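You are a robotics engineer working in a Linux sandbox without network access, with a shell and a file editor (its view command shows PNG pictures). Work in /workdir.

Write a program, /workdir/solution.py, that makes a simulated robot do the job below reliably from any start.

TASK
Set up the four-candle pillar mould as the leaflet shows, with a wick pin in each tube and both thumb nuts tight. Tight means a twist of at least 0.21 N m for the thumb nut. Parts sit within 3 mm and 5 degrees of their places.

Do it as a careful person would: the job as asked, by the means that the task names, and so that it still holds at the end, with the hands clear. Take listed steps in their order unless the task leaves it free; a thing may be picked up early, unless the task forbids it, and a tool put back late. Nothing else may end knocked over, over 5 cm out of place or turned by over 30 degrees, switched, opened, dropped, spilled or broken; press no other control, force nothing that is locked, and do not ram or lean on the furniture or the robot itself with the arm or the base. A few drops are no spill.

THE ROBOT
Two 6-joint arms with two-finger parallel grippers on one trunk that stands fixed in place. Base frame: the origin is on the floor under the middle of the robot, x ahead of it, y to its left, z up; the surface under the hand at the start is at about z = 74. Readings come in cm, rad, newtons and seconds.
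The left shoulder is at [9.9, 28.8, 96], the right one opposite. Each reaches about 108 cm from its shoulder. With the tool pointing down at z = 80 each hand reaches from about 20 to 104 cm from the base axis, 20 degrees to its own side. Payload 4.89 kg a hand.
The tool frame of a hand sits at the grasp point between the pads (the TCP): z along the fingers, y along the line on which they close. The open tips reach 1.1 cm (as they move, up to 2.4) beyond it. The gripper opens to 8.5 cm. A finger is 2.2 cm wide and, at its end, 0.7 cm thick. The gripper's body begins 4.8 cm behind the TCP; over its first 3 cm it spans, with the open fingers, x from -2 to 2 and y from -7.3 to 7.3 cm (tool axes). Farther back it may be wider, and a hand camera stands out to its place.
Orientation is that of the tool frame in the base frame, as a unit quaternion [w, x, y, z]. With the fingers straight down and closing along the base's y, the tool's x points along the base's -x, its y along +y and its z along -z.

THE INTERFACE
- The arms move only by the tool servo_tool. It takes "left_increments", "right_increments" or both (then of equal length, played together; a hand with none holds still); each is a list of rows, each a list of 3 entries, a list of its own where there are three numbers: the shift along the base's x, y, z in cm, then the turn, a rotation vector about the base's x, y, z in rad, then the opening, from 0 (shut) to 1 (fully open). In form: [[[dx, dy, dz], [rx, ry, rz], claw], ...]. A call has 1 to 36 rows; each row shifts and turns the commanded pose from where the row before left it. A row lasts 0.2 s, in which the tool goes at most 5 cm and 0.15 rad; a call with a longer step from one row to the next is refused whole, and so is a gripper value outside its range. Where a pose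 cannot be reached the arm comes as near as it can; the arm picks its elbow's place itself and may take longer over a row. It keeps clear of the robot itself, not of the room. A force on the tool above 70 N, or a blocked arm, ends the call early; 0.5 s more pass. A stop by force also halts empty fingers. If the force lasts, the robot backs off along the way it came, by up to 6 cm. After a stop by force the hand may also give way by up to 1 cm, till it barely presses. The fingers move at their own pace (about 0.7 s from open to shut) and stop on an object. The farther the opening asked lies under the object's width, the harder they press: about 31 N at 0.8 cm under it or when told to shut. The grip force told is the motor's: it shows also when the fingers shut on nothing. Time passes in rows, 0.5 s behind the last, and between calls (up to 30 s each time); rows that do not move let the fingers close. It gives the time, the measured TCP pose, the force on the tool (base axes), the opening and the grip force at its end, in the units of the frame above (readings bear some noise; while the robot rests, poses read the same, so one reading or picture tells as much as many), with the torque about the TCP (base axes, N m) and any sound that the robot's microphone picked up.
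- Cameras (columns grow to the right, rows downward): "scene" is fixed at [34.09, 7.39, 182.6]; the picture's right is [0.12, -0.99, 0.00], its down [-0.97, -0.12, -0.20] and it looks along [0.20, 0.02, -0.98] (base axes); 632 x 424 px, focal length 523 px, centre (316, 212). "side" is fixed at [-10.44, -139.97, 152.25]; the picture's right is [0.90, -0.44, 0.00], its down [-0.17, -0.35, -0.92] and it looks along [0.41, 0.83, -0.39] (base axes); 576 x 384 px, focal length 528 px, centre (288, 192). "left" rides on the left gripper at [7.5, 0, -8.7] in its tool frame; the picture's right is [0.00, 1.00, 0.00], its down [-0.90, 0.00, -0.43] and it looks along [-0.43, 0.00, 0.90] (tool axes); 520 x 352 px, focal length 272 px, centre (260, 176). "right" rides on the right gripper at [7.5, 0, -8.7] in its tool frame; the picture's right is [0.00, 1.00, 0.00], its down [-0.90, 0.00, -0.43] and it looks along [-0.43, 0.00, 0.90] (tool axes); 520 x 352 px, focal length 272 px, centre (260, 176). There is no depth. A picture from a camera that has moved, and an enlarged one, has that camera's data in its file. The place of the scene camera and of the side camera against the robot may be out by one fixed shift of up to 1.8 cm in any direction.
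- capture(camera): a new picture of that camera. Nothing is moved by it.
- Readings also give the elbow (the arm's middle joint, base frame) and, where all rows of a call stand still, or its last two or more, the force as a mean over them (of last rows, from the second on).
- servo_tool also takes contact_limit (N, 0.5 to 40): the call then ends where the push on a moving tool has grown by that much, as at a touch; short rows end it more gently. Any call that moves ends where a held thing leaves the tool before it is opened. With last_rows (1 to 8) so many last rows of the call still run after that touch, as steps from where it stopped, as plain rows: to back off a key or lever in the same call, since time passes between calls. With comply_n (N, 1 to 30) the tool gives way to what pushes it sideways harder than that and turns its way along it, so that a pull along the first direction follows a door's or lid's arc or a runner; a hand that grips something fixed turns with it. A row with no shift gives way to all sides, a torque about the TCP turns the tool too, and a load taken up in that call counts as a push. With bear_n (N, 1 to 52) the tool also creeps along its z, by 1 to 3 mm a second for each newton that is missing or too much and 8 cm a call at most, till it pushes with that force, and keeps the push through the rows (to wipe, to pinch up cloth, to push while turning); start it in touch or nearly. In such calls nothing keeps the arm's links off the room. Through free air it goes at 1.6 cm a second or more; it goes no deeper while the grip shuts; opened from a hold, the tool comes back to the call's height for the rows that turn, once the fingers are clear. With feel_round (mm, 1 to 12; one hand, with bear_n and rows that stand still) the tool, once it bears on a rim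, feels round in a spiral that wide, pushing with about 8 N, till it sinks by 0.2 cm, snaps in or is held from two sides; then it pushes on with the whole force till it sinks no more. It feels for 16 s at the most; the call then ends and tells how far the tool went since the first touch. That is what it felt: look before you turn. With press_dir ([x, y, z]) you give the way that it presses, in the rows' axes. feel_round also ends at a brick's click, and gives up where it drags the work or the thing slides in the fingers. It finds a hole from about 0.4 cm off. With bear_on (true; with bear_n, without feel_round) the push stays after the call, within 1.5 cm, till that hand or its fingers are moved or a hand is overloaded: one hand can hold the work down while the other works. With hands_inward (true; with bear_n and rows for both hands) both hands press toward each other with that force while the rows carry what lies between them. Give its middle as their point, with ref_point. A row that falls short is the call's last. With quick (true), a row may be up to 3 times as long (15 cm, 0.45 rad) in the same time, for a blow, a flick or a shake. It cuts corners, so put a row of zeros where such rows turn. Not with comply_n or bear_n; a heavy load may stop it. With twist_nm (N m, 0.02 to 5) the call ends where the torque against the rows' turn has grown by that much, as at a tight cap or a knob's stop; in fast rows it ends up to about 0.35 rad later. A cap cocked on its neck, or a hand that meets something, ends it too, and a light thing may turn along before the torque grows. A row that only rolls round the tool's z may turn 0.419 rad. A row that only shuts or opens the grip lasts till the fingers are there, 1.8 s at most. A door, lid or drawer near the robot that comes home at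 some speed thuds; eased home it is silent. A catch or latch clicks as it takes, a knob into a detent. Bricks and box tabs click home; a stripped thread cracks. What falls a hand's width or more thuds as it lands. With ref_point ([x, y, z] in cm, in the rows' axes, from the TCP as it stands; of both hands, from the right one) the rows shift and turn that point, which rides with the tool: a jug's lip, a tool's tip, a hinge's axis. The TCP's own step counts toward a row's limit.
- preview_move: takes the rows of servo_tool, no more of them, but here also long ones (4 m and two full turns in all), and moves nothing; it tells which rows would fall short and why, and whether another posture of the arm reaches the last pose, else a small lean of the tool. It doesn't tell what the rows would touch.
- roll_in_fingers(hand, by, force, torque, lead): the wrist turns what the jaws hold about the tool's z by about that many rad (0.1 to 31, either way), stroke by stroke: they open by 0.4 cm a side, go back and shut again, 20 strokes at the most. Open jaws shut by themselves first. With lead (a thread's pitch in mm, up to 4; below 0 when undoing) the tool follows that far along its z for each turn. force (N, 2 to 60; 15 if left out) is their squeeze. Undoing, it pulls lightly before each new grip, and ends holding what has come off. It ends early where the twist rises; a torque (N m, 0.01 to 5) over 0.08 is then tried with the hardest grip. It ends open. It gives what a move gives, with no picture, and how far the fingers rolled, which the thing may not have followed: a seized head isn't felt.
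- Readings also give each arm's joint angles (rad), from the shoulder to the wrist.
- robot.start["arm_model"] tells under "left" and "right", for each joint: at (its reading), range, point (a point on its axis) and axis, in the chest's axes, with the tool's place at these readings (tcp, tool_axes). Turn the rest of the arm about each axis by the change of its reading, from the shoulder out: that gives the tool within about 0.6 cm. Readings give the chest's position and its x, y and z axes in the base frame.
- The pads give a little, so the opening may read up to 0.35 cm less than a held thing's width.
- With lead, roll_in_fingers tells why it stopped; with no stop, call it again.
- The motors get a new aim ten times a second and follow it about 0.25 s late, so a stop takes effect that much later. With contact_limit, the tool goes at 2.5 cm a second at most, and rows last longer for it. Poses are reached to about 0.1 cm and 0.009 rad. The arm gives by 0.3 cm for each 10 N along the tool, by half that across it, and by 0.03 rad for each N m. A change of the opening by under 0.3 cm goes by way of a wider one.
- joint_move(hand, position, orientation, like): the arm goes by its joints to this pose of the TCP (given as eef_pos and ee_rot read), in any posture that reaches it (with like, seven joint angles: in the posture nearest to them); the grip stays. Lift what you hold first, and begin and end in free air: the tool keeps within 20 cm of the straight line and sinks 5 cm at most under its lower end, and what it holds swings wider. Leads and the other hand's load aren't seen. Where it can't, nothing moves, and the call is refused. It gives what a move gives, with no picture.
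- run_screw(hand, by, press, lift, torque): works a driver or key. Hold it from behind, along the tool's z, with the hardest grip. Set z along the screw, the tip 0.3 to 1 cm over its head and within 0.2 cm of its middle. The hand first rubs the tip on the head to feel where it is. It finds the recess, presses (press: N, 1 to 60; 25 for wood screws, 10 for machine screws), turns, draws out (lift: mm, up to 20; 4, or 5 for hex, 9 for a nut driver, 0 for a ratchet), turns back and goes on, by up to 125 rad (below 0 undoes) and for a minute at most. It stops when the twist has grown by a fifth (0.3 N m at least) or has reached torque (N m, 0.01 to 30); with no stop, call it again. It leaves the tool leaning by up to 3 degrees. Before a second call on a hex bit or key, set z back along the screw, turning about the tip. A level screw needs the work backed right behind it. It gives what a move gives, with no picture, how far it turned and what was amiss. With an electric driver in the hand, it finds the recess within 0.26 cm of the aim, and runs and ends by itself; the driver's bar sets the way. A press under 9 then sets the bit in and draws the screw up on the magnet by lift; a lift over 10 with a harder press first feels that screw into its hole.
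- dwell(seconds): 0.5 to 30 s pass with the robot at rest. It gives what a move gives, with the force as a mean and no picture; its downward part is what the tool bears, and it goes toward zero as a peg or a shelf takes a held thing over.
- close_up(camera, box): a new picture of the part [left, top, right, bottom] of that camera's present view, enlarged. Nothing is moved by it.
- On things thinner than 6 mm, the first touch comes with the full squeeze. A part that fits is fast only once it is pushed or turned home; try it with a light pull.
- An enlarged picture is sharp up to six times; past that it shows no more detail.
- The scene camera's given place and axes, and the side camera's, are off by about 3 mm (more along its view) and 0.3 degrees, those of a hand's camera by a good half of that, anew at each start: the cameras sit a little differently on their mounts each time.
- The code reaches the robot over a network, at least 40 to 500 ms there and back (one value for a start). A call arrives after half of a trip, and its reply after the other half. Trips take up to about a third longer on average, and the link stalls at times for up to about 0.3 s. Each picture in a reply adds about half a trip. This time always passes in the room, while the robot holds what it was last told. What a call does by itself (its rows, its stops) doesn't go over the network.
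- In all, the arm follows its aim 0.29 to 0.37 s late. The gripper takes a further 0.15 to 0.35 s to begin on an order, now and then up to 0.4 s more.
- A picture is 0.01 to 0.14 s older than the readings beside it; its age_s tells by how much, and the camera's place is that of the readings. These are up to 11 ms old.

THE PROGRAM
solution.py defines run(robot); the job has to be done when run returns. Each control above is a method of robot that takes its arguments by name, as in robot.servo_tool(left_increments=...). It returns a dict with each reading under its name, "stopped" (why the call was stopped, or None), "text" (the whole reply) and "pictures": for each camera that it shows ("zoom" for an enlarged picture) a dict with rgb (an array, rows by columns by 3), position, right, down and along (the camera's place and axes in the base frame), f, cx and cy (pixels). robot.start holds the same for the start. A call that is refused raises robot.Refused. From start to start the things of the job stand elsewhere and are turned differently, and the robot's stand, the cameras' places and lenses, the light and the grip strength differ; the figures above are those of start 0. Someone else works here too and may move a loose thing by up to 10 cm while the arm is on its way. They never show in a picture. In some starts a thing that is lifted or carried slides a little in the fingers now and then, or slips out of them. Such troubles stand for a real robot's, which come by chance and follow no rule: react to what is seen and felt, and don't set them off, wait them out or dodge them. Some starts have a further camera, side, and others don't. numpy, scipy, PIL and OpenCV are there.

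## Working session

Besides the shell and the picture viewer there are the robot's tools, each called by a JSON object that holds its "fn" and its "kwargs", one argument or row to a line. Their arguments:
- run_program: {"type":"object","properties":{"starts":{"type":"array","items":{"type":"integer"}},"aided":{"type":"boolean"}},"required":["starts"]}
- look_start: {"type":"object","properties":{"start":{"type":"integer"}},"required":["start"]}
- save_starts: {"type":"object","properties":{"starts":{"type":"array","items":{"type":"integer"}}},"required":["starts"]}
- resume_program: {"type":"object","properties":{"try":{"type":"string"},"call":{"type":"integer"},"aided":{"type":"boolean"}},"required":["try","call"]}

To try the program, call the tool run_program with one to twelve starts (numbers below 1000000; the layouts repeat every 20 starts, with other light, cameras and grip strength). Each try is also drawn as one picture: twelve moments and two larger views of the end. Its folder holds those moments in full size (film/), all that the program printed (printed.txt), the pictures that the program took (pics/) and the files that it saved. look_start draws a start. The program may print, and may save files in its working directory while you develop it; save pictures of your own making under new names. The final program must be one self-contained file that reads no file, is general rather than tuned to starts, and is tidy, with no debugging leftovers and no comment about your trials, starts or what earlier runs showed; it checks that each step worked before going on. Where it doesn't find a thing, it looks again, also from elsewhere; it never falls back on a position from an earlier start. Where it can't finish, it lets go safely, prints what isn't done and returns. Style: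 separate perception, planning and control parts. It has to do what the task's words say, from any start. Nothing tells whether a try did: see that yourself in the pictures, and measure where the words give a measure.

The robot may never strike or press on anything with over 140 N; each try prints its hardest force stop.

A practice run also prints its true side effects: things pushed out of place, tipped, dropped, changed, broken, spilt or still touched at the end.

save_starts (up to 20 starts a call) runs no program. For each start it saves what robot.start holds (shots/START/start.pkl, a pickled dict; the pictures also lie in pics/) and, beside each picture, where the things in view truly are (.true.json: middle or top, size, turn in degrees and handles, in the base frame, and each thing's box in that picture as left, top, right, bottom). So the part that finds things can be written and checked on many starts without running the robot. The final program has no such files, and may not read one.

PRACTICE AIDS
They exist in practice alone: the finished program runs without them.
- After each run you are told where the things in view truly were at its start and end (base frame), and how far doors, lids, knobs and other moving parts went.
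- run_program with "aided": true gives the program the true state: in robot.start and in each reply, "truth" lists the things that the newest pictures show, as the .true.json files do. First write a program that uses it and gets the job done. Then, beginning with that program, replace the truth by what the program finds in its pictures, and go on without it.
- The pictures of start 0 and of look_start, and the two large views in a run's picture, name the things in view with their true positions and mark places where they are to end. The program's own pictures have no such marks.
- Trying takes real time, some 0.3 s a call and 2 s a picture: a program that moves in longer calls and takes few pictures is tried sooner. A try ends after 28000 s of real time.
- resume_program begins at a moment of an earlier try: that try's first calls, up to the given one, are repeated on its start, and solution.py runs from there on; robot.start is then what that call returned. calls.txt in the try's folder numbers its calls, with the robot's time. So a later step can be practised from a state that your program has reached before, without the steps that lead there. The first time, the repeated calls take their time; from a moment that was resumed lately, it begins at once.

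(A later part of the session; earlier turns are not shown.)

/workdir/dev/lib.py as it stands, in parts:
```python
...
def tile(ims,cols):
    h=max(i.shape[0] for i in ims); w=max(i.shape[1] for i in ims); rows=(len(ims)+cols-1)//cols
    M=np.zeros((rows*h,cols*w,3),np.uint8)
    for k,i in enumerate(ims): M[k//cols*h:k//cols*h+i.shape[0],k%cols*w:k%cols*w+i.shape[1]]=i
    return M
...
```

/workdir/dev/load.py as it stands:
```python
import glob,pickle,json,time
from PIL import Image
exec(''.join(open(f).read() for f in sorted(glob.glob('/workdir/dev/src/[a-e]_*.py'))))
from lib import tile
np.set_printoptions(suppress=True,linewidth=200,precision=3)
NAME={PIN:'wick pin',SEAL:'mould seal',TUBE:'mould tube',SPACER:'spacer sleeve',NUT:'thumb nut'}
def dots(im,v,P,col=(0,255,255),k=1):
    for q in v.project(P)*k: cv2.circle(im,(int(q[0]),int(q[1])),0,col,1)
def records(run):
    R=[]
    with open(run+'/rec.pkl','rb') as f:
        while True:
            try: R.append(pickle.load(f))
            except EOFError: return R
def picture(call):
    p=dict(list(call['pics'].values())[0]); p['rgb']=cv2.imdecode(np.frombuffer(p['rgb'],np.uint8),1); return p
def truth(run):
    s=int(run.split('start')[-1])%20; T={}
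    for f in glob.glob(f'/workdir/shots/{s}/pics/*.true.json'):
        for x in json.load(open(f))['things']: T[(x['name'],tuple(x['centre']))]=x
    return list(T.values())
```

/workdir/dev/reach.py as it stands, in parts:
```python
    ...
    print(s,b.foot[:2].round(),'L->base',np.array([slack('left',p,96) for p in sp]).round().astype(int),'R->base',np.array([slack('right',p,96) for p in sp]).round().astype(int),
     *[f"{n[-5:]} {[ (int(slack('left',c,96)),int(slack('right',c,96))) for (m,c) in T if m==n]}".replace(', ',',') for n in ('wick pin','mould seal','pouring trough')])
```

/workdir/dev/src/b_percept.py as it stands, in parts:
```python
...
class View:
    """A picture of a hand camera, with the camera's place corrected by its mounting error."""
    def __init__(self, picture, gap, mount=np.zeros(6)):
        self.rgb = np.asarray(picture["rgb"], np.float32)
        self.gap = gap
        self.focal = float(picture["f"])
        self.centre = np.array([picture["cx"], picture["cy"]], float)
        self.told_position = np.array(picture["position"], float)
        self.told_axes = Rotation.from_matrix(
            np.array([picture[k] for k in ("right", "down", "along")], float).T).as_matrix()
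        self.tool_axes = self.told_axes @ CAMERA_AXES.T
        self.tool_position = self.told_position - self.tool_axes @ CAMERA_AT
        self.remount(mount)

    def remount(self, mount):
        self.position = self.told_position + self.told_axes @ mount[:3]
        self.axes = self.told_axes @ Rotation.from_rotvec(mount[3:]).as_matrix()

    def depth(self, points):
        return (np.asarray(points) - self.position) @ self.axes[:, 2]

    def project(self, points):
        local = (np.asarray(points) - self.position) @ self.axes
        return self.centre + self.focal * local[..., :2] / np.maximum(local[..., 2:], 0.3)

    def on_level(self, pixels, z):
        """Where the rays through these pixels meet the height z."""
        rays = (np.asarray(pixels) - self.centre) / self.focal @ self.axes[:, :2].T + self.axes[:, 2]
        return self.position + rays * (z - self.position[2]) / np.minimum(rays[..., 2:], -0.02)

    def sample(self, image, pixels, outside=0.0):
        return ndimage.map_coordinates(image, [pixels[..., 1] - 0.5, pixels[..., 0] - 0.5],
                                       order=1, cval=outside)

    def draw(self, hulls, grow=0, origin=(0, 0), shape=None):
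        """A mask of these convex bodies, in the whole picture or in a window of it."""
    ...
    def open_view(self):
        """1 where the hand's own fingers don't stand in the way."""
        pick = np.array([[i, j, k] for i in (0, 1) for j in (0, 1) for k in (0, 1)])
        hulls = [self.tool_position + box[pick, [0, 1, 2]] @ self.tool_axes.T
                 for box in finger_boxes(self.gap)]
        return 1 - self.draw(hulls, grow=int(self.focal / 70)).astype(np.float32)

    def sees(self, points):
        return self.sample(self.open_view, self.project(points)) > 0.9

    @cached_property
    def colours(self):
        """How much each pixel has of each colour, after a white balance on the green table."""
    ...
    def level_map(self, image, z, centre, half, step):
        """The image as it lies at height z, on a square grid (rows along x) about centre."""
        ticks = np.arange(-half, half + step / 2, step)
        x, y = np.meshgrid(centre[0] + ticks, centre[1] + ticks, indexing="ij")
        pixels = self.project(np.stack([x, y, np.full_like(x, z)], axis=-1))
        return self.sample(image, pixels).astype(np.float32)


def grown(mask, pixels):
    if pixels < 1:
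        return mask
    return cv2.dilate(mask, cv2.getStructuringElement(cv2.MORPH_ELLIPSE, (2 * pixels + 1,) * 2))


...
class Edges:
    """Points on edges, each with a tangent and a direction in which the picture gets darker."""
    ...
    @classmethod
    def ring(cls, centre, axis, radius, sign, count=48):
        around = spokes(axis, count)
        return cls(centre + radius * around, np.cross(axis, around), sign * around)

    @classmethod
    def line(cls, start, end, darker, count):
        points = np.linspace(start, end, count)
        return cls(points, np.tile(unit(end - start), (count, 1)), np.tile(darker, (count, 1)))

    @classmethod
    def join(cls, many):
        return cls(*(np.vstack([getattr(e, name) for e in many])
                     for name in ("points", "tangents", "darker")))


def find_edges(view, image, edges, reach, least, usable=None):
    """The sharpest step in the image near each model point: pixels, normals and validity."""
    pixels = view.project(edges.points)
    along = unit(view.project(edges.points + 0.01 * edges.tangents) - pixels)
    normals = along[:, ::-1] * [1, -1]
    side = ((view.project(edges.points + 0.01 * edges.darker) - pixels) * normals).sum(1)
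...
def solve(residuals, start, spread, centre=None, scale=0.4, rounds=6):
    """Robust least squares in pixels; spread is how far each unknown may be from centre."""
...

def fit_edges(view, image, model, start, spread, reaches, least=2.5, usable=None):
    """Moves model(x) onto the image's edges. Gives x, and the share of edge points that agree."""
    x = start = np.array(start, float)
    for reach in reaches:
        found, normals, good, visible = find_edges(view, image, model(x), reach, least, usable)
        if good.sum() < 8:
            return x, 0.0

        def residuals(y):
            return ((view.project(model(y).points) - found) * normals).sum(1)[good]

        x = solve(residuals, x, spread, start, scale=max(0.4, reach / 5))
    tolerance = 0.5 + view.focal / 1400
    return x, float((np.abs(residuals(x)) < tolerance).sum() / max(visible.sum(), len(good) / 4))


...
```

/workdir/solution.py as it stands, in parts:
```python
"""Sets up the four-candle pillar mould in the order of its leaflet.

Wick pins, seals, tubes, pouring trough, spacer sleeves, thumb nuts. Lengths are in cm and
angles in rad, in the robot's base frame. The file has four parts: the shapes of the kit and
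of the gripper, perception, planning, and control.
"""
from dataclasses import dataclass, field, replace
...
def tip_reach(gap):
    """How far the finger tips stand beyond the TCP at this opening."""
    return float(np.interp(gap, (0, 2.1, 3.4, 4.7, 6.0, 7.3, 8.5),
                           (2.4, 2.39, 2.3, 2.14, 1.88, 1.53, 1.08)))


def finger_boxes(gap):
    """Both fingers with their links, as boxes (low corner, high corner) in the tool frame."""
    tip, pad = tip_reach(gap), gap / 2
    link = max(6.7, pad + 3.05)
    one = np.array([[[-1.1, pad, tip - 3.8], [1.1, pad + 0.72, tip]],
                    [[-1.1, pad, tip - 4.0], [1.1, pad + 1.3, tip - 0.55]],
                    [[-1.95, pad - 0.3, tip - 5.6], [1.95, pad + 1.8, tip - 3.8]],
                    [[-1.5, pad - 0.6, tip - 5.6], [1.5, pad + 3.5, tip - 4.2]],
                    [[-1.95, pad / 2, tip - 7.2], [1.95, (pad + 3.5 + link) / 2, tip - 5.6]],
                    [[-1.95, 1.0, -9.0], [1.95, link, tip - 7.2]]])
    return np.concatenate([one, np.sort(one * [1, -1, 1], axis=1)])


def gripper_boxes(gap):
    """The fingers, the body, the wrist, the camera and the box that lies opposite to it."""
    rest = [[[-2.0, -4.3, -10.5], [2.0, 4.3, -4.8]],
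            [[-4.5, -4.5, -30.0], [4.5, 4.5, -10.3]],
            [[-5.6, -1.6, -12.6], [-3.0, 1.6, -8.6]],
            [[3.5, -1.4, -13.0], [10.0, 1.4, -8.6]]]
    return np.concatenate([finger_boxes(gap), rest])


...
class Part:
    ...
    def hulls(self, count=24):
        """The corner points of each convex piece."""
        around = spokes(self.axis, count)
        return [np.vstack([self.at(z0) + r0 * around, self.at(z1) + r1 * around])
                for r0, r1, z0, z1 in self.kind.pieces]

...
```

View /workdir/dev/m.png

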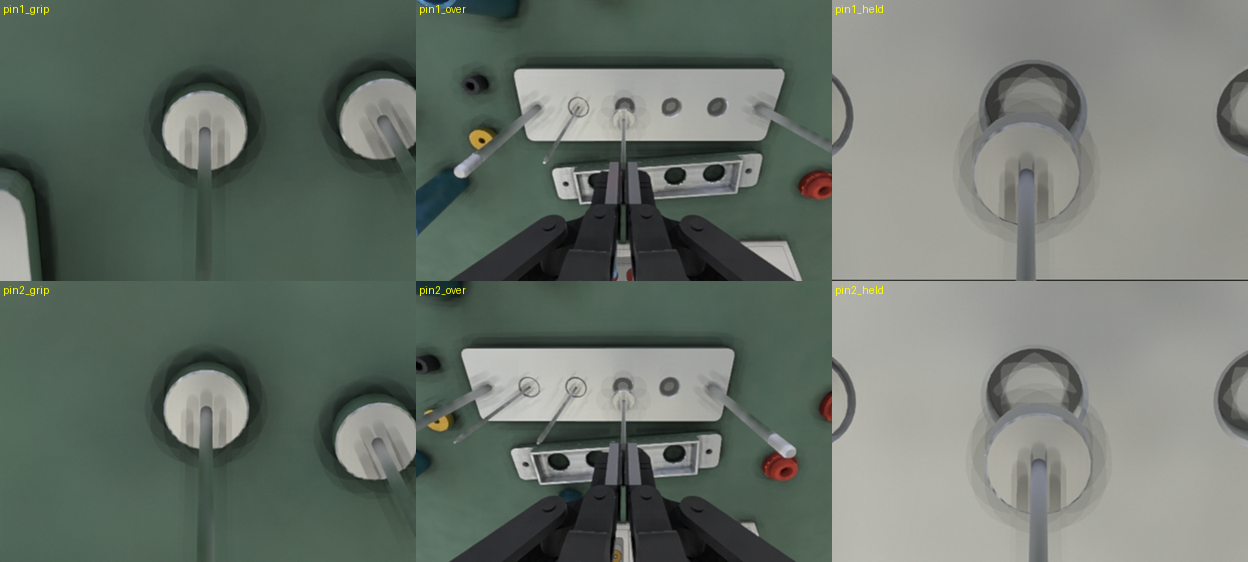

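```bash
cd /workdir/dev; cp -r src src_old; cat > src/a_model.py <<'E'
"""Sets up the four-candle pillar mould in the order of its leaflet.

Wick pins, seals, tubes, pouring trough, spacer sleeves, thumb nuts. Lengths are in cm and
angles in rad, in the robot's base frame. The file has four parts: the shapes of the kit and
of the gripper, perception, planning, and control.
"""
from dataclasses import dataclass, field, replace
from functools import cached_property

import cv2
import numpy as np
from scipy import ndimage
from scipy.spatial.transform import Rotation

# =============================================================================================
# Shapes
# =============================================================================================

UP = np.array([0.0, 0.0, 1.0])
POINTING_DOWN = Rotation.from_quat([0, 1, 0, 0])


def unit(v):
    return v / np.linalg.norm(v, axis=-1, keepdims=True)


def flat_distance(a, b):
    return float(np.hypot(a[0] - b[0], a[1] - b[1]))


def spokes(count):
    angles = np.linspace(0, 2 * np.pi, count, endpoint=False)
    return np.c_[np.cos(angles), np.sin(angles), np.zeros(count)]


def box_corners(low, high):
    return np.array([[x, y, z] for x in (low[0], high[0]) for y in (low[1], high[1])
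                     for z in (low[2], high[2])])


@dataclass
class Pose:
    """A place and three axes (columns). For the TCP, yaw 0 has the camera on the robot's side."""
    position: np.ndarray
    axes: np.ndarray = field(default_factory=lambda: np.eye(3))

    @classmethod
    def of_tool(cls, position, yaw=0.0, tilt=0.0, roll=0.0):
        rotation = Rotation.from_euler("ZYX", [yaw, tilt, roll]) * POINTING_DOWN
        return cls(np.array(position, float), rotation.as_matrix())

    @property
    def tool_angles(self):
        return (Rotation.from_matrix(self.axes) * POINTING_DOWN.inv()).as_euler("ZYX")

    @property
    def axis(self):
        return self.axes[:, 2]

    @property
    def heading(self):
        return float(np.arctan2(self.axes[1, 0], self.axes[0, 0]))

    def world(self, local):
        return self.position + np.asarray(local, float) @ self.axes.T

    def local(self, world):
        return (np.asarray(world, float) - self.position) @ self.axes

    def shifted(self, shift):
        return replace(self, position=self.position + shift)

    def at_height(self, z):
        return self.shifted((z - self.position[2]) * UP)

    def turned(self, turn, about):
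        matrix = Rotation.from_rotvec(turn).as_matrix()
        return replace(self, position=about + matrix @ (self.position - about), axes=matrix @ self.axes)

    def relative_to(self, frame):
        return replace(self, position=frame.local(self.position), axes=frame.axes.T @ self.axes)

    def carried_by(self, frame):
        return replace(self, position=frame.world(self.position), axes=frame.axes @ self.axes)


# ---- the kit --------------------------------------------------------------------------------

TABLE = 74.0
BASE_TOP = TABLE + 1.6
STUD_TOP = TABLE + 15.05
PIN_TOP = TABLE + 13.9
SOCKETS = (-8.1, -2.7, 2.7, 8.1)
STUDS = (-12.8, 12.8)
TROUGH_FLOOR, TROUGH_WALLS, TROUGH_HOLE, EAR_HOLE = 0.9, 21.8, 1.6, 0.46


@dataclass(frozen=True, eq=False)
class Kind:
    """One kind of part, in a frame at the middle of its underside, with z up."""
    name: str
    colour: str
    frusta: tuple = ()      # lower radius, upper radius, lower height, upper height, x
    blocks: tuple = ()      # length, width, height
    rings: tuple = ()       # sharp circles seen from above: radius, height, +1 if brighter inside
    channel: int = 0        # the colour channel in which the rings stand out
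    width: float = 0.0      # where the fingers hold it
    tips: float = 0.0       # height of the finger tips when they hold it
    places: tuple = ()      # where it goes, along the base
    entry: float = 0.0      # height of its underside when it first meets what it goes onto
    seat: float = 0.0       # height of its underside when it is home

    @cached_property
    def hulls(self):
        """The corner points of each convex piece."""
        return ([box_corners((-x / 2, -y / 2, 0), (x / 2, y / 2, z)) for x, y, z in self.blocks]
                + [np.vstack([r0 * spokes(24) + [x, 0, z0], r1 * spokes(24) + [x, 0, z1]])
                   for r0, r1, z0, z1, x in self.frusta])

    @cached_property
    def surface(self):
        def steps(low, high):
            return np.linspace(low, high, int((high - low) / 0.7) + 2)

        tops = [np.stack(np.meshgrid(steps(-x / 2, x / 2), steps(-y / 2, y / 2), z), -1).reshape(-1, 3)
                for x, y, z in self.blocks]
        return np.vstack(tops + [np.interp(z, (z0, z1), (r0, r1)) * spokes(12) + [x, 0, z]
                                 for r0, r1, z0, z1, x in self.frusta for z in steps(z0, z1)])

    @cached_property
    def height(self):
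        return float(self.surface[:, 2].max())

    @cached_property
    def radius(self):
        return float(self.surface[:, 0].max())


BASE = Kind("base", "bright", blocks=((29.6, 8.6, BASE_TOP - TABLE),),
            frusta=tuple((0.4, 0.4, BASE_TOP - TABLE, STUD_TOP - TABLE, x) for x in STUDS))
PIN = Kind("wick pin", "bright", frusta=((1.1, 1.1, 0, 0.8, 0), (0.15, 0.15, 0.8, 13.2, 0)),
           rings=((1.1, 0.8, 1),), channel=0, width=0.3, tips=10.4,
           places=SOCKETS, entry=BASE_TOP, seat=BASE_TOP - 0.9)
SEAL = Kind("seal", "red",
            frusta=((2.2, 2.2, 0, 0.8, 0), (1.68, 1.68, 0.8, 1.6, 0), (1.68, 1.46, 1.6, 2.0, 0)),
            rings=((1.46, 2.0, 1), (0.91, 2.0, -1)), channel=0, width=3.35, tips=0.95,
            places=SOCKETS, entry=PIN_TOP, seat=BASE_TOP)
TUBE = Kind("tube", "blue", frusta=((2.0, 2.0, 0, 9.0, 0),),
            rings=((1.99, 9.0, 1), (1.70, 9.0, -1)), channel=2, width=4.0, tips=6.6,
            places=SOCKETS, entry=BASE_TOP + 2.0, seat=BASE_TOP + 0.8)
TROUGH = Kind("pouring trough", "bright", blocks=((28.6, 5.4, TROUGH_FLOOR), (TROUGH_WALLS, 5.4, 2.2)),
              width=5.4, tips=0.6, places=(0.0,), entry=STUD_TOP, seat=TABLE + 10.8)
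SPACER = Kind("spacer sleeve", "dark", frusta=((0.95, 0.95, 0, 2.0, 0),),
              rings=((0.95, 2.0, -1), (0.44, 1.9, -1)), channel=1, width=1.9, tips=0.6,
              places=STUDS, entry=STUD_TOP, seat=TROUGH.seat + TROUGH_FLOOR)
NUT = Kind("thumb nut", "yellow", frusta=((1.5, 1.5, 0, 1.6, 0),),
           rings=((1.43, 1.6, 1), (0.43, 1.6, -1)), channel=0, width=3.0, tips=0.3,
           places=STUDS, entry=STUD_TOP, seat=SPACER.seat + 2.0)
ROUND_KINDS = (PIN, SEAL, TUBE, SPACER, NUT)
LEAFLET_ORDER = (PIN, SEAL, TUBE, TROUGH, SPACER, NUT)


@dataclass(eq=False)
class Part(Pose):
    """A part at some pose, with a score for how well a picture bears that out."""
    kind: Kind = None
    score: float = 0.0

    @classmethod
    def level(cls, kind, x, y, heading=0.0, z=TABLE, score=0.0):
        return cls(np.array([x, y, z]), Rotation.from_rotvec(heading * UP).as_matrix(), kind, score)

    @property
    def upright(self):
        return self.axis[2] > 0.9

    @property
    def middle(self):
        return self.at(self.kind.height / 2)

    def at(self, height):
        return self.position + height * self.axis

    def hulls(self):
        return [self.world(hull) for hull in self.kind.hulls]

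    def surface(self):
        return self.world(self.kind.surface)


def seated(kind, place, base):
    """A part as it sits when it is home on this base."""
    return Part(base.world([place, 0, kind.seat - TABLE]), base.axes, kind)


# ---- the gripper ----------------------------------------------------------------------------

CAMERA_AT = np.array([7.52, 0.03, -8.73])
CAMERA_AXES = np.array([[0.0, 1.0, 0.0], [-0.9027, 0.0, -0.4302], [-0.4302, 0.0, 0.9027]]).T
FULL_GAP = 8.5
PALM = 4.8


def tip_reach(gap):
    """How far the finger tips stand beyond the TCP at this opening."""
    return float(np.interp(gap, (0, 2.1, 3.4, 4.7, 6.0, 7.3, 8.5),
                           (2.4, 2.39, 2.3, 2.14, 1.88, 1.53, 1.08)))


def finger_boxes(gap):
    """Both fingers with their links, as boxes (low corner, high corner) in the tool frame."""
    tip, pad = tip_reach(gap), gap / 2
    link = max(6.7, pad + 3.05)
    one = np.array([[[-1.1, pad, tip - 3.8], [1.1, pad + 0.72, tip]],
                    [[-1.1, pad, tip - 4.0], [1.1, pad + 1.3, tip - 0.55]],
                    [[-1.95, pad, tip - 5.6], [1.95, pad + 1.8, tip - 3.8]],
                    [[-1.5, pad, tip - 5.6], [1.5, pad + 3.5, tip - 4.2]],
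                    [[-1.95, pad, tip - 7.2], [1.95, (pad + 3.5 + link) / 2, tip - 5.6]],
                    [[-1.95, 1.0, -9.0], [1.95, link, tip - 7.2]]])
    return np.concatenate([one, np.sort(one * [1, -1, 1], axis=1)])


def gripper_boxes(gap):
    """The fingers, the body, the wrist, the camera and the box that lies opposite to it."""
    rest = [[[-2.0, -4.3, -10.5], [2.0, 4.3, -PALM]],
            [[-4.5, -4.5, -30.0], [4.5, 4.5, -10.3]],
            [[-5.6, -1.6, -12.6], [-3.0, 1.6, -8.6]],
            [[3.5, -1.4, -13.0], [10.0, 1.4, -8.6]]]
    return np.concatenate([finger_boxes(gap), rest])
E
python3 - <<'E'
s=open('src/b_percept.py').read()
def rep(a,b,n=1):
    global s
    assert s.count(a)>=1,a
    s=s.replace(a,b)
rep('''        self.tool_axes = self.told_axes @ CAMERA_AXES.T
        self.tool_position = self.told_position - self.tool_axes @ CAMERA_AT
''','''        tool_axes = self.told_axes @ CAMERA_AXES.T
        self.tool = Pose(self.told_position - tool_axes @ CAMERA_AT, tool_axes)
''')
rep('''        pick = np.array([[i, j, k] for i in (0, 1) for j in (0, 1) for k in (0, 1)])
        hulls = [self.tool_position + box[pick, [0, 1, 2]] @ self.tool_axes.T
                 for box in finger_boxes(self.gap)]
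        return 1 - self.draw(hulls, grow=int(self.focal / 70)).astype(np.float32)

    def sees(self, points):
        return self.sample(self.open_view, self.project(points)) > 0.9
''','''        hulls = [self.tool.world(box_corners(*box)) for box in finger_boxes(self.gap)]
        return 1 - self.draw(hulls, grow=int(self.focal / 90)).astype(np.float32)

    def open_view_past(self, hulls):
        """1 where neither the fingers nor these bodies stand in the way."""
        return self.open_view * (1 - self.draw(hulls, grow=3))
''')
rep('''    def ring(cls, centre, axis, radius, sign, count=48):
        around = spokes(axis, count)
        return cls(centre + radius * around, np.cross(axis, around), sign * around)
''','''    def ring(cls, radius, height, sign, x=0.0, count=48):
        around = spokes(count)
        return cls(radius * around + [x, 0, height], np.cross(UP, around), sign * around)
''')
rep('''        return cls(points, np.tile(unit(end - start), (count, 1)), np.tile(darker, (count, 1)))
''','''        return cls(points, np.tile(unit(points[1] - points[0]), (count, 1)), np.tile(darker, (count, 1)))
''')
rep('''                     for name in ("points", "tangents", "darker")))
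''','''                     for name in ("points", "tangents", "darker")))

    def only(self, chosen):
        return Edges(self.points[chosen], self.tangents[chosen], self.darker[chosen])

    def on(self, part):
        return Edges(part.world(self.points), self.tangents @ part.axes.T, self.darker @ part.axes.T)
''')
i=s.index('def fit_edges(')
s=s[:i]+'''def fit_part(view, image, part, edges, spread, reach, pivot=None, least=2.5, usable=None):
    """Shifts and turns a part till its edges lie on the image's.

    spread tells how far it may shift along, and turn about, the axes of pivot. The score becomes
    the share of the edge points in view that agree.
    """
    pivot = pivot or Pose(part.position)
    spread = np.asarray(spread, float)
    free = spread > 0

    def moved(x):
        change = np.zeros(6)
        change[free] = x
        return part.turned(pivot.axes @ change[3:], pivot.position).shifted(pivot.axes @ change[:3])

    pixels = reach * view.focal / max(view.depth(part.world(edges.points)).mean(), 8)
    x = start = np.zeros(free.sum())
    for within in [r for r in (pixels, pixels / 2) if r > 2.5] + [2.5, 1.5]:
        found, normals, good, visible = find_edges(view, image, edges.on(moved(x)), within, least, usable)
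        if good.sum() < 8:
            return replace(part, score=0.0)

        def residuals(y):
            return ((view.project(moved(y).world(edges.points)) - found) * normals).sum(1)[good]

        x = solve(residuals, x, spread[free], start, scale=max(0.4, within / 5), rounds=4)
    agree = (np.abs(residuals(x)) < 0.5 + view.focal / 1400).sum()
    return replace(moved(x), score=float(agree / max(visible.sum(), len(good) / 4)))


# ---- the round parts ------------------------------------------------------------------------

def ring_edges(kind):
    return Edges.join([Edges.ring(*ring) for ring in kind.rings])


def outline_edges(view, part):
    """The points of a round part's rims that lie on its outline in this view."""
    rims = {rim for r0, r1, z0, z1, _ in part.kind.frusta for rim in ((r0, z0), (r1, z1))}
    edges = Edges.join([Edges.ring(radius, height, 1) for radius, height in sorted(rims)])
    beyond = view.project(part.world(edges.points + 0.08 * edges.darker))
    outside = np.ones(len(beyond), bool)
    for hull in part.hulls():
        contour = cv2.convexHull(np.float32(view.project(hull)))
        outside &= [cv2.pointPolygonTest(contour, (float(u), float(v)), False) < 0 for u, v in beyond]
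    return edges.only(outside)


def coloured_hulls(part):
    """The pieces of a part that show its colour: of a pin, that is the top of its foot."""
    if part.kind is PIN:
        return [part.world(PIN.radius * spokes(24) + 0.8 * UP)]
    return part.hulls()


def match_outline(view, colour, usable, part, reach):
    """Slides a part's outline over a colour map. Gives it at its best place, with a score."""
    hulls = coloured_hulls(part)
    pixels = view.project(np.vstack(hulls))
    if view.depth(part.position) < 4 or np.ptp(pixels, axis=0).max() > 400:
        return replace(part, score=0.0)
    rim = int(np.clip(0.25 * view.focal / view.depth(part.position), 2, 5))
    low = np.floor(pixels.min(0)).astype(int) - rim - 2
    size = np.ceil(pixels.max(0)).astype(int) + rim + 3 - low
    inside = view.draw(hulls, origin=low, shape=(size[1], size[0]))
    around = (grown(inside, rim) - inside).astype(np.float32)
    inside = inside.astype(np.float32)

    def window(image):
        shift = np.float32([[1, 0, reach - low[0]], [0, 1, reach - low[1]]])
        return cv2.warpAffine(image, shift, tuple(int(s) + 2 * reach for s in size),
                              flags=cv2.INTER_NEAREST)

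    def share(template, least):
        seen = cv2.matchTemplate(window(usable), template, cv2.TM_CCORR)
        hit = cv2.matchTemplate(window(colour * usable), template, cv2.TM_CCORR)
        return hit / np.maximum(seen, least * template.sum() + 1e-6)

    scores = share(inside, 0.85) - share(around, 0.3)
    row, column = np.unravel_index(np.argmax(scores), scores.shape)
    anchor = np.vstack(hulls).mean(0)
    moved = view.on_level(view.project(anchor) + [column - reach, row - reach], anchor[2])
    return replace(part.shifted(moved - anchor), score=float(scores[row, column]))


def table_around(view, part, usable):
    """The share of green table in a band round the part."""
    inside = view.draw(part.hulls())
    gap = int(np.clip(0.2 * view.focal / view.depth(part.position), 2, 5))
    band = (grown(inside, 2 * gap) - grown(inside, gap)) * usable
    return float((band * view.colours["green"]).sum() / max(band.sum(), 1))


def shows_bare_table(view, part, usable):
    """Whether the view shows plain table where the part was thought to be."""
    pixels = view.project(np.vstack(coloured_hulls(part)))
    inside = view.draw(coloured_hulls(part)) > 0
    return bool(view.sample(usable, pixels).mean() > 0.7 and inside.any()
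                and (view.colours["green"] * usable)[inside].mean() > 0.6)


def centre_standing(view, part, usable=None, reach=0.3):
    """Centres an upright part by its rings."""
    return fit_part(view, view.rgb[..., part.kind.channel], part, ring_edges(part.kind),
                    (1, 1, 0, 0, 0, 0), reach, least=1.5, usable=usable)


def standing_parts(view, kind, usable):
    """The parts of one kind that stand upright on the table in this view."""
    colour = view.colours[kind.colour].copy()
    blobs, _ = ndimage.label(grown(np.uint8(colour * usable > 0.5), 1))
    rise = np.vstack(coloured_hulls(Part(np.zeros(3), kind=kind)))[:, 2].mean()
    found = []
    for index, box in enumerate(ndimage.find_objects(blobs), 1):
        for _ in range(3):
            rows, columns = np.nonzero((blobs[box] == index) & (colour[box] > 0.5))
            if len(rows) < 12:
                break
            pixels = np.c_[columns + box[1].start, rows + box[0].start] + 0.5
            foot = view.on_level(pixels.mean(0), TABLE + rise) - rise * UP
            disc = np.pi * (kind.radius * view.focal / view.depth(foot)) ** 2
            if not (0.25 * disc < len(rows) < (15 if kind is TUBE else 2.8) * disc
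                    and view.depth(foot) < 75):
                break
            part = Part(foot, kind=kind)
            for reach in (int(np.ptp(pixels, axis=0).max() / 2) + 2, 4, 2):
                part = match_outline(view, colour, usable, part, reach)
            if part.score < 0.45:
                break
            if table_around(view, part, usable) > 0.4:
                found.append(centre_standing(view, part, usable))
            colour[view.draw(coloured_hulls(part), grow=2) > 0] = 0
    return [part for part in found if part.score > (0.75 if kind is PIN else 0.3)]


# ---- the base and the trough ----------------------------------------------------------------

def plate_edges(kind, long_from=0.0):
    """The sides of a bright plate with rounded corners; the long ones from long_from outward."""
    length, width, z = kind.blocks[0]
    x, y = length / 2, width / 2
    lines = []
    for s in (-1, 1):
        lines.append(Edges.line((s * x, 1 - y, z), (s * x, y - 1, z), (s, 0, 0), 16))
        lines += [Edges.line((t * long_from, s * y, z), (t * (x - 1), s * y, z), (0, s, 0),
                             int(2 * (x - long_from)) + 1) for t in (-1, 1)]
    return Edges.join(lines)


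PLATE_EDGES = {
    BASE: plate_edges(BASE),
    TROUGH: Edges.join([plate_edges(TROUGH, TROUGH_WALLS / 2 + 0.8)]
                       + [Edges.ring(TROUGH_HOLE, TROUGH_FLOOR - 0.05, -1, x, 32) for x in SOCKETS]
                       + [Edges.ring(EAR_HOLE, TROUGH_FLOOR, -1, x, 20) for x in STUDS])}


def centre_plate(view, plate, reach, usable=None, spread=(2, 2, 0, 0, 0, 0.2)):
    return fit_part(view, view.rgb.min(axis=2), plate, PLATE_EDGES[plate.kind], spread, reach,
                    least=6, usable=usable)


def find_plate(view, kind, usable):
    """The best place on the table for a bright rectangle with a row of round holes."""
    length, width, height = kind.blocks[0]
    z, step = TABLE + height, 0.4
    centre = view.on_level(view.centre, z)
    half = min(1.1 * (view.position[2] - z), 60) // step * step
    evidence = view.level_map((2 * view.colours["bright"] - 1) * usable, z, centre, half, step)
    x, y = np.meshgrid(*[np.arange(-42, 43) * step] * 2, indexing="ij")
    best = Part.level(kind, 0, 0, score=-1.0)
    for angle in np.radians(np.arange(0, 180, 3)):
        along, across = x * np.cos(angle) + y * np.sin(angle), y * np.cos(angle) - x * np.sin(angle)
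        beyond = np.maximum(np.abs(along) - length / 2, np.abs(across) - width / 2)
        hole = np.min([np.hypot(along - s, across) for s in SOCKETS], axis=0) < 1.4
        face, band = (beyond < -0.2) & ~hole, (beyond > 0.3) & (beyond < 1.3)
        kernel = face / face.sum() - band / band.sum()
        if kind is TROUGH:
            kernel += face / face.sum() - hole / hole.sum()
        scores = cv2.filter2D(evidence, -1, np.float32(kernel), borderType=cv2.BORDER_CONSTANT)
        i, j = np.unravel_index(np.argmax(scores), scores.shape)
        if scores[i, j] > best.score:
            best = Part.level(kind, centre[0] - half + i * step, centre[1] - half + j * step, angle,
                              score=float(scores[i, j]))
    return centre_plate(view, best, 1.0 if kind is BASE else 0.7, usable)


def calibrate(views, base):
    """The mounting errors of the hand cameras and the base's place, from views of the base.

    views maps each hand to its views. The last unknown of each camera is the number of pixels
    by which its blur widens bright things.
    """
    hands = list(views)
    start = np.r_[base.position[:2], base.heading, np.zeros(7 * len(hands))]
    spread = np.r_[2, 2, 0.2, np.tile([0.1, 0.1, 0.2, 0.002, 0.002, 0.001, 0.03], len(hands))]

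    def posed(x):
        edges = PLATE_EDGES[BASE].on(Part.level(BASE, *x[:3]))
        for hand, own in zip(hands, x[3:].reshape(-1, 7)):
            for view in views[hand]:
                view.remount(own[:6])
                yield view, edges, own[6]

    x = start
    for reach in (8, 4, 2, 1.5):
        seen = [find_edges(view, view.rgb.min(axis=2), edges, reach, 6) for view, edges, _ in posed(x)]

        def residuals(y):
            return np.concatenate([((view.project(edges.points) - found) * normals).sum(1)[good] + blur
                                   for (view, edges, blur), (found, normals, good, _)
                                   in zip(posed(y), seen)])

        x = solve(residuals, x, spread, start, scale=max(0.3, reach / 5), rounds=4)
    error = float(np.median(np.abs(residuals(x))))
    return dict(zip(hands, x[3:].reshape(-1, 7)[:, :6])), Part.level(BASE, *x[:3]), error


# ---- a part in the hand ---------------------------------------------------------------------

def locate_held(view, held, slide):
    """Where a part (given in the tool frame) now sits in the fingers.

    slide is how far it may have moved along the fingers.
    """
    kind, part = held.kind, held.carried_by(view.tool)
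    pads = Pose(view.tool.world(1.2 * UP), view.tool.axes)
    if kind is TROUGH:
        image, edges, spread = view.rgb.min(axis=2), PLATE_EDGES[kind], (0.1, 0.02, slide, 0, 0.01, 0.002)
    elif kind is PIN:
        image, edges, spread = view.rgb.min(axis=2), ring_edges(kind), (0.01, 0.02, slide, 0.003, 0.01, 0)
    else:
        image, edges = 100 * view.colours[kind.colour], outline_edges(view, part)
        spread = (0.1, 0.02, slide, 0, 0.01 if kind is TUBE else 0.002, 0)
    return fit_part(view, image, part, edges, spread, 0.7, pads, least=4).relative_to(view.tool)


# ---- what is known of the table -------------------------------------------------------------

class Bench:
    """The base, the parts that are home on it, and the parts that are still loose."""

    def __init__(self, base):
        self.base = base
        self.home = set()
        self.loose = []

    def open_places(self, kind):
        return [place for place in kind.places if (kind, place) not in self.home]

    def loose_of(self, kind):
        return [part for part in self.loose if part.kind is kind]

    def assembly(self):
        return [self.base] + [seated(kind, place, self.base) for kind, place in self.home]

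    def obstacles(self, without=None):
        return np.vstack([part.surface() for part in self.assembly() + self.loose if part is not without])

    def note(self, part):
        self.loose = [old for old in self.loose_apart_from(part)] + [part]

    def loose_apart_from(self, part):
        return [old for old in self.loose if old.kind is not part.kind
                or part.kind is not TROUGH and flat_distance(old.middle, part.middle) > 2.2]

    def follow_base(self, view, held=None):
        """Keeps up with small shifts of the base. Tells whether the view bears its place out."""
        above = self.assembly()[1:] + ([held.carried_by(view.tool)] if held else [])
        usable = view.open_view_past(hulls_of(above) + self.base.hulls()[1:])
        base = centre_plate(view, self.base, 0.5, usable, (0.05, 0.05, 0, 0, 0, 0.005))
        if base.score > 0.55:
            self.base = base
        return base.score > 0.55

    def take_in(self, view):
        """Brings the loose parts up to date with a view. Gives those that it shows."""
        usable = view.open_view_past(hulls_of(self.assembly()))
        self.loose = [part for part in self.loose if not shows_bare_table(view, part, usable)]
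        seen = []
        if self.open_places(TROUGH):
            known = [centre_plate(view, part, 0.5, usable) for part in self.loose_of(TROUGH)]
            seen = [part for part in known or [find_plate(view, TROUGH, usable)] if part.score > 0.45]
        usable = view.open_view_past(hulls_of(self.assembly() + (seen or self.loose_of(TROUGH))))
        for kind in ROUND_KINDS:
            if self.open_places(kind):
                seen += standing_parts(view, kind, usable)
        for part in seen:
            self.note(part)
        return seen


def hulls_of(parts):
    return [hull for part in parts for hull in part.hulls()]
'''
open('src/b_percept.py','w').write(s)
E
cat > t2.py <<'E'
from load import *
import sys
for run in sorted(glob.glob('../runs/012*')):
    R=records(run); C={r['n']:r for r in R if r['tag']=='call'}; T=truth(run)
    V=[(r['h'],r['label'],View(picture(C[r['n']]),r['gap'])) for r in R if r['tag']=='view']
    t=time.time(); b=find_plate(V[0][2],BASE,V[0][2].open_view)
    m,b,e=calibrate({h:[v for g,l,v in V if g==h and l!='outer'] for h in('right','left')},b)
    B=Bench(b); t1=time.time()
    for h,l,v in V:
        v.remount(m[h]); v.__dict__.pop('open_view',None); B.take_in(v)
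    out=[]
    for p in B.loose:
        c=[x for x in T if p.kind.name[-4:] in x['name']]; x=min(c,key=lambda x:flat_distance(p.position,x['centre'])); d=flat_distance(p.position,x['centre'])
        out.append(f"{p.kind.name[-4:]}{p.score:.1f}:"+(f'{d:.2f}' if d<1 else f'!{p.position[:2].round()}'))
    print(run[-8:],f'{e:.2f} {t1-t:.1f}s {time.time()-t1:.1f}s',len(out),*sorted(out))
E
python3 t2.py
```

```text
Traceback (most recent call last):
  File "/workdir/dev/t2.py", line 6, in <module>
    t=time.time(); b=find_plate(V[0][2],BASE,V[0][2].open_view)
                                             ^^^^^^^^^^^^^^^^^
  File "<string>", line 289, in open_view
  File "<string>", line 722, in world
AttributeError: 'numpy.ndarray' object has no attribute 'apply'
```

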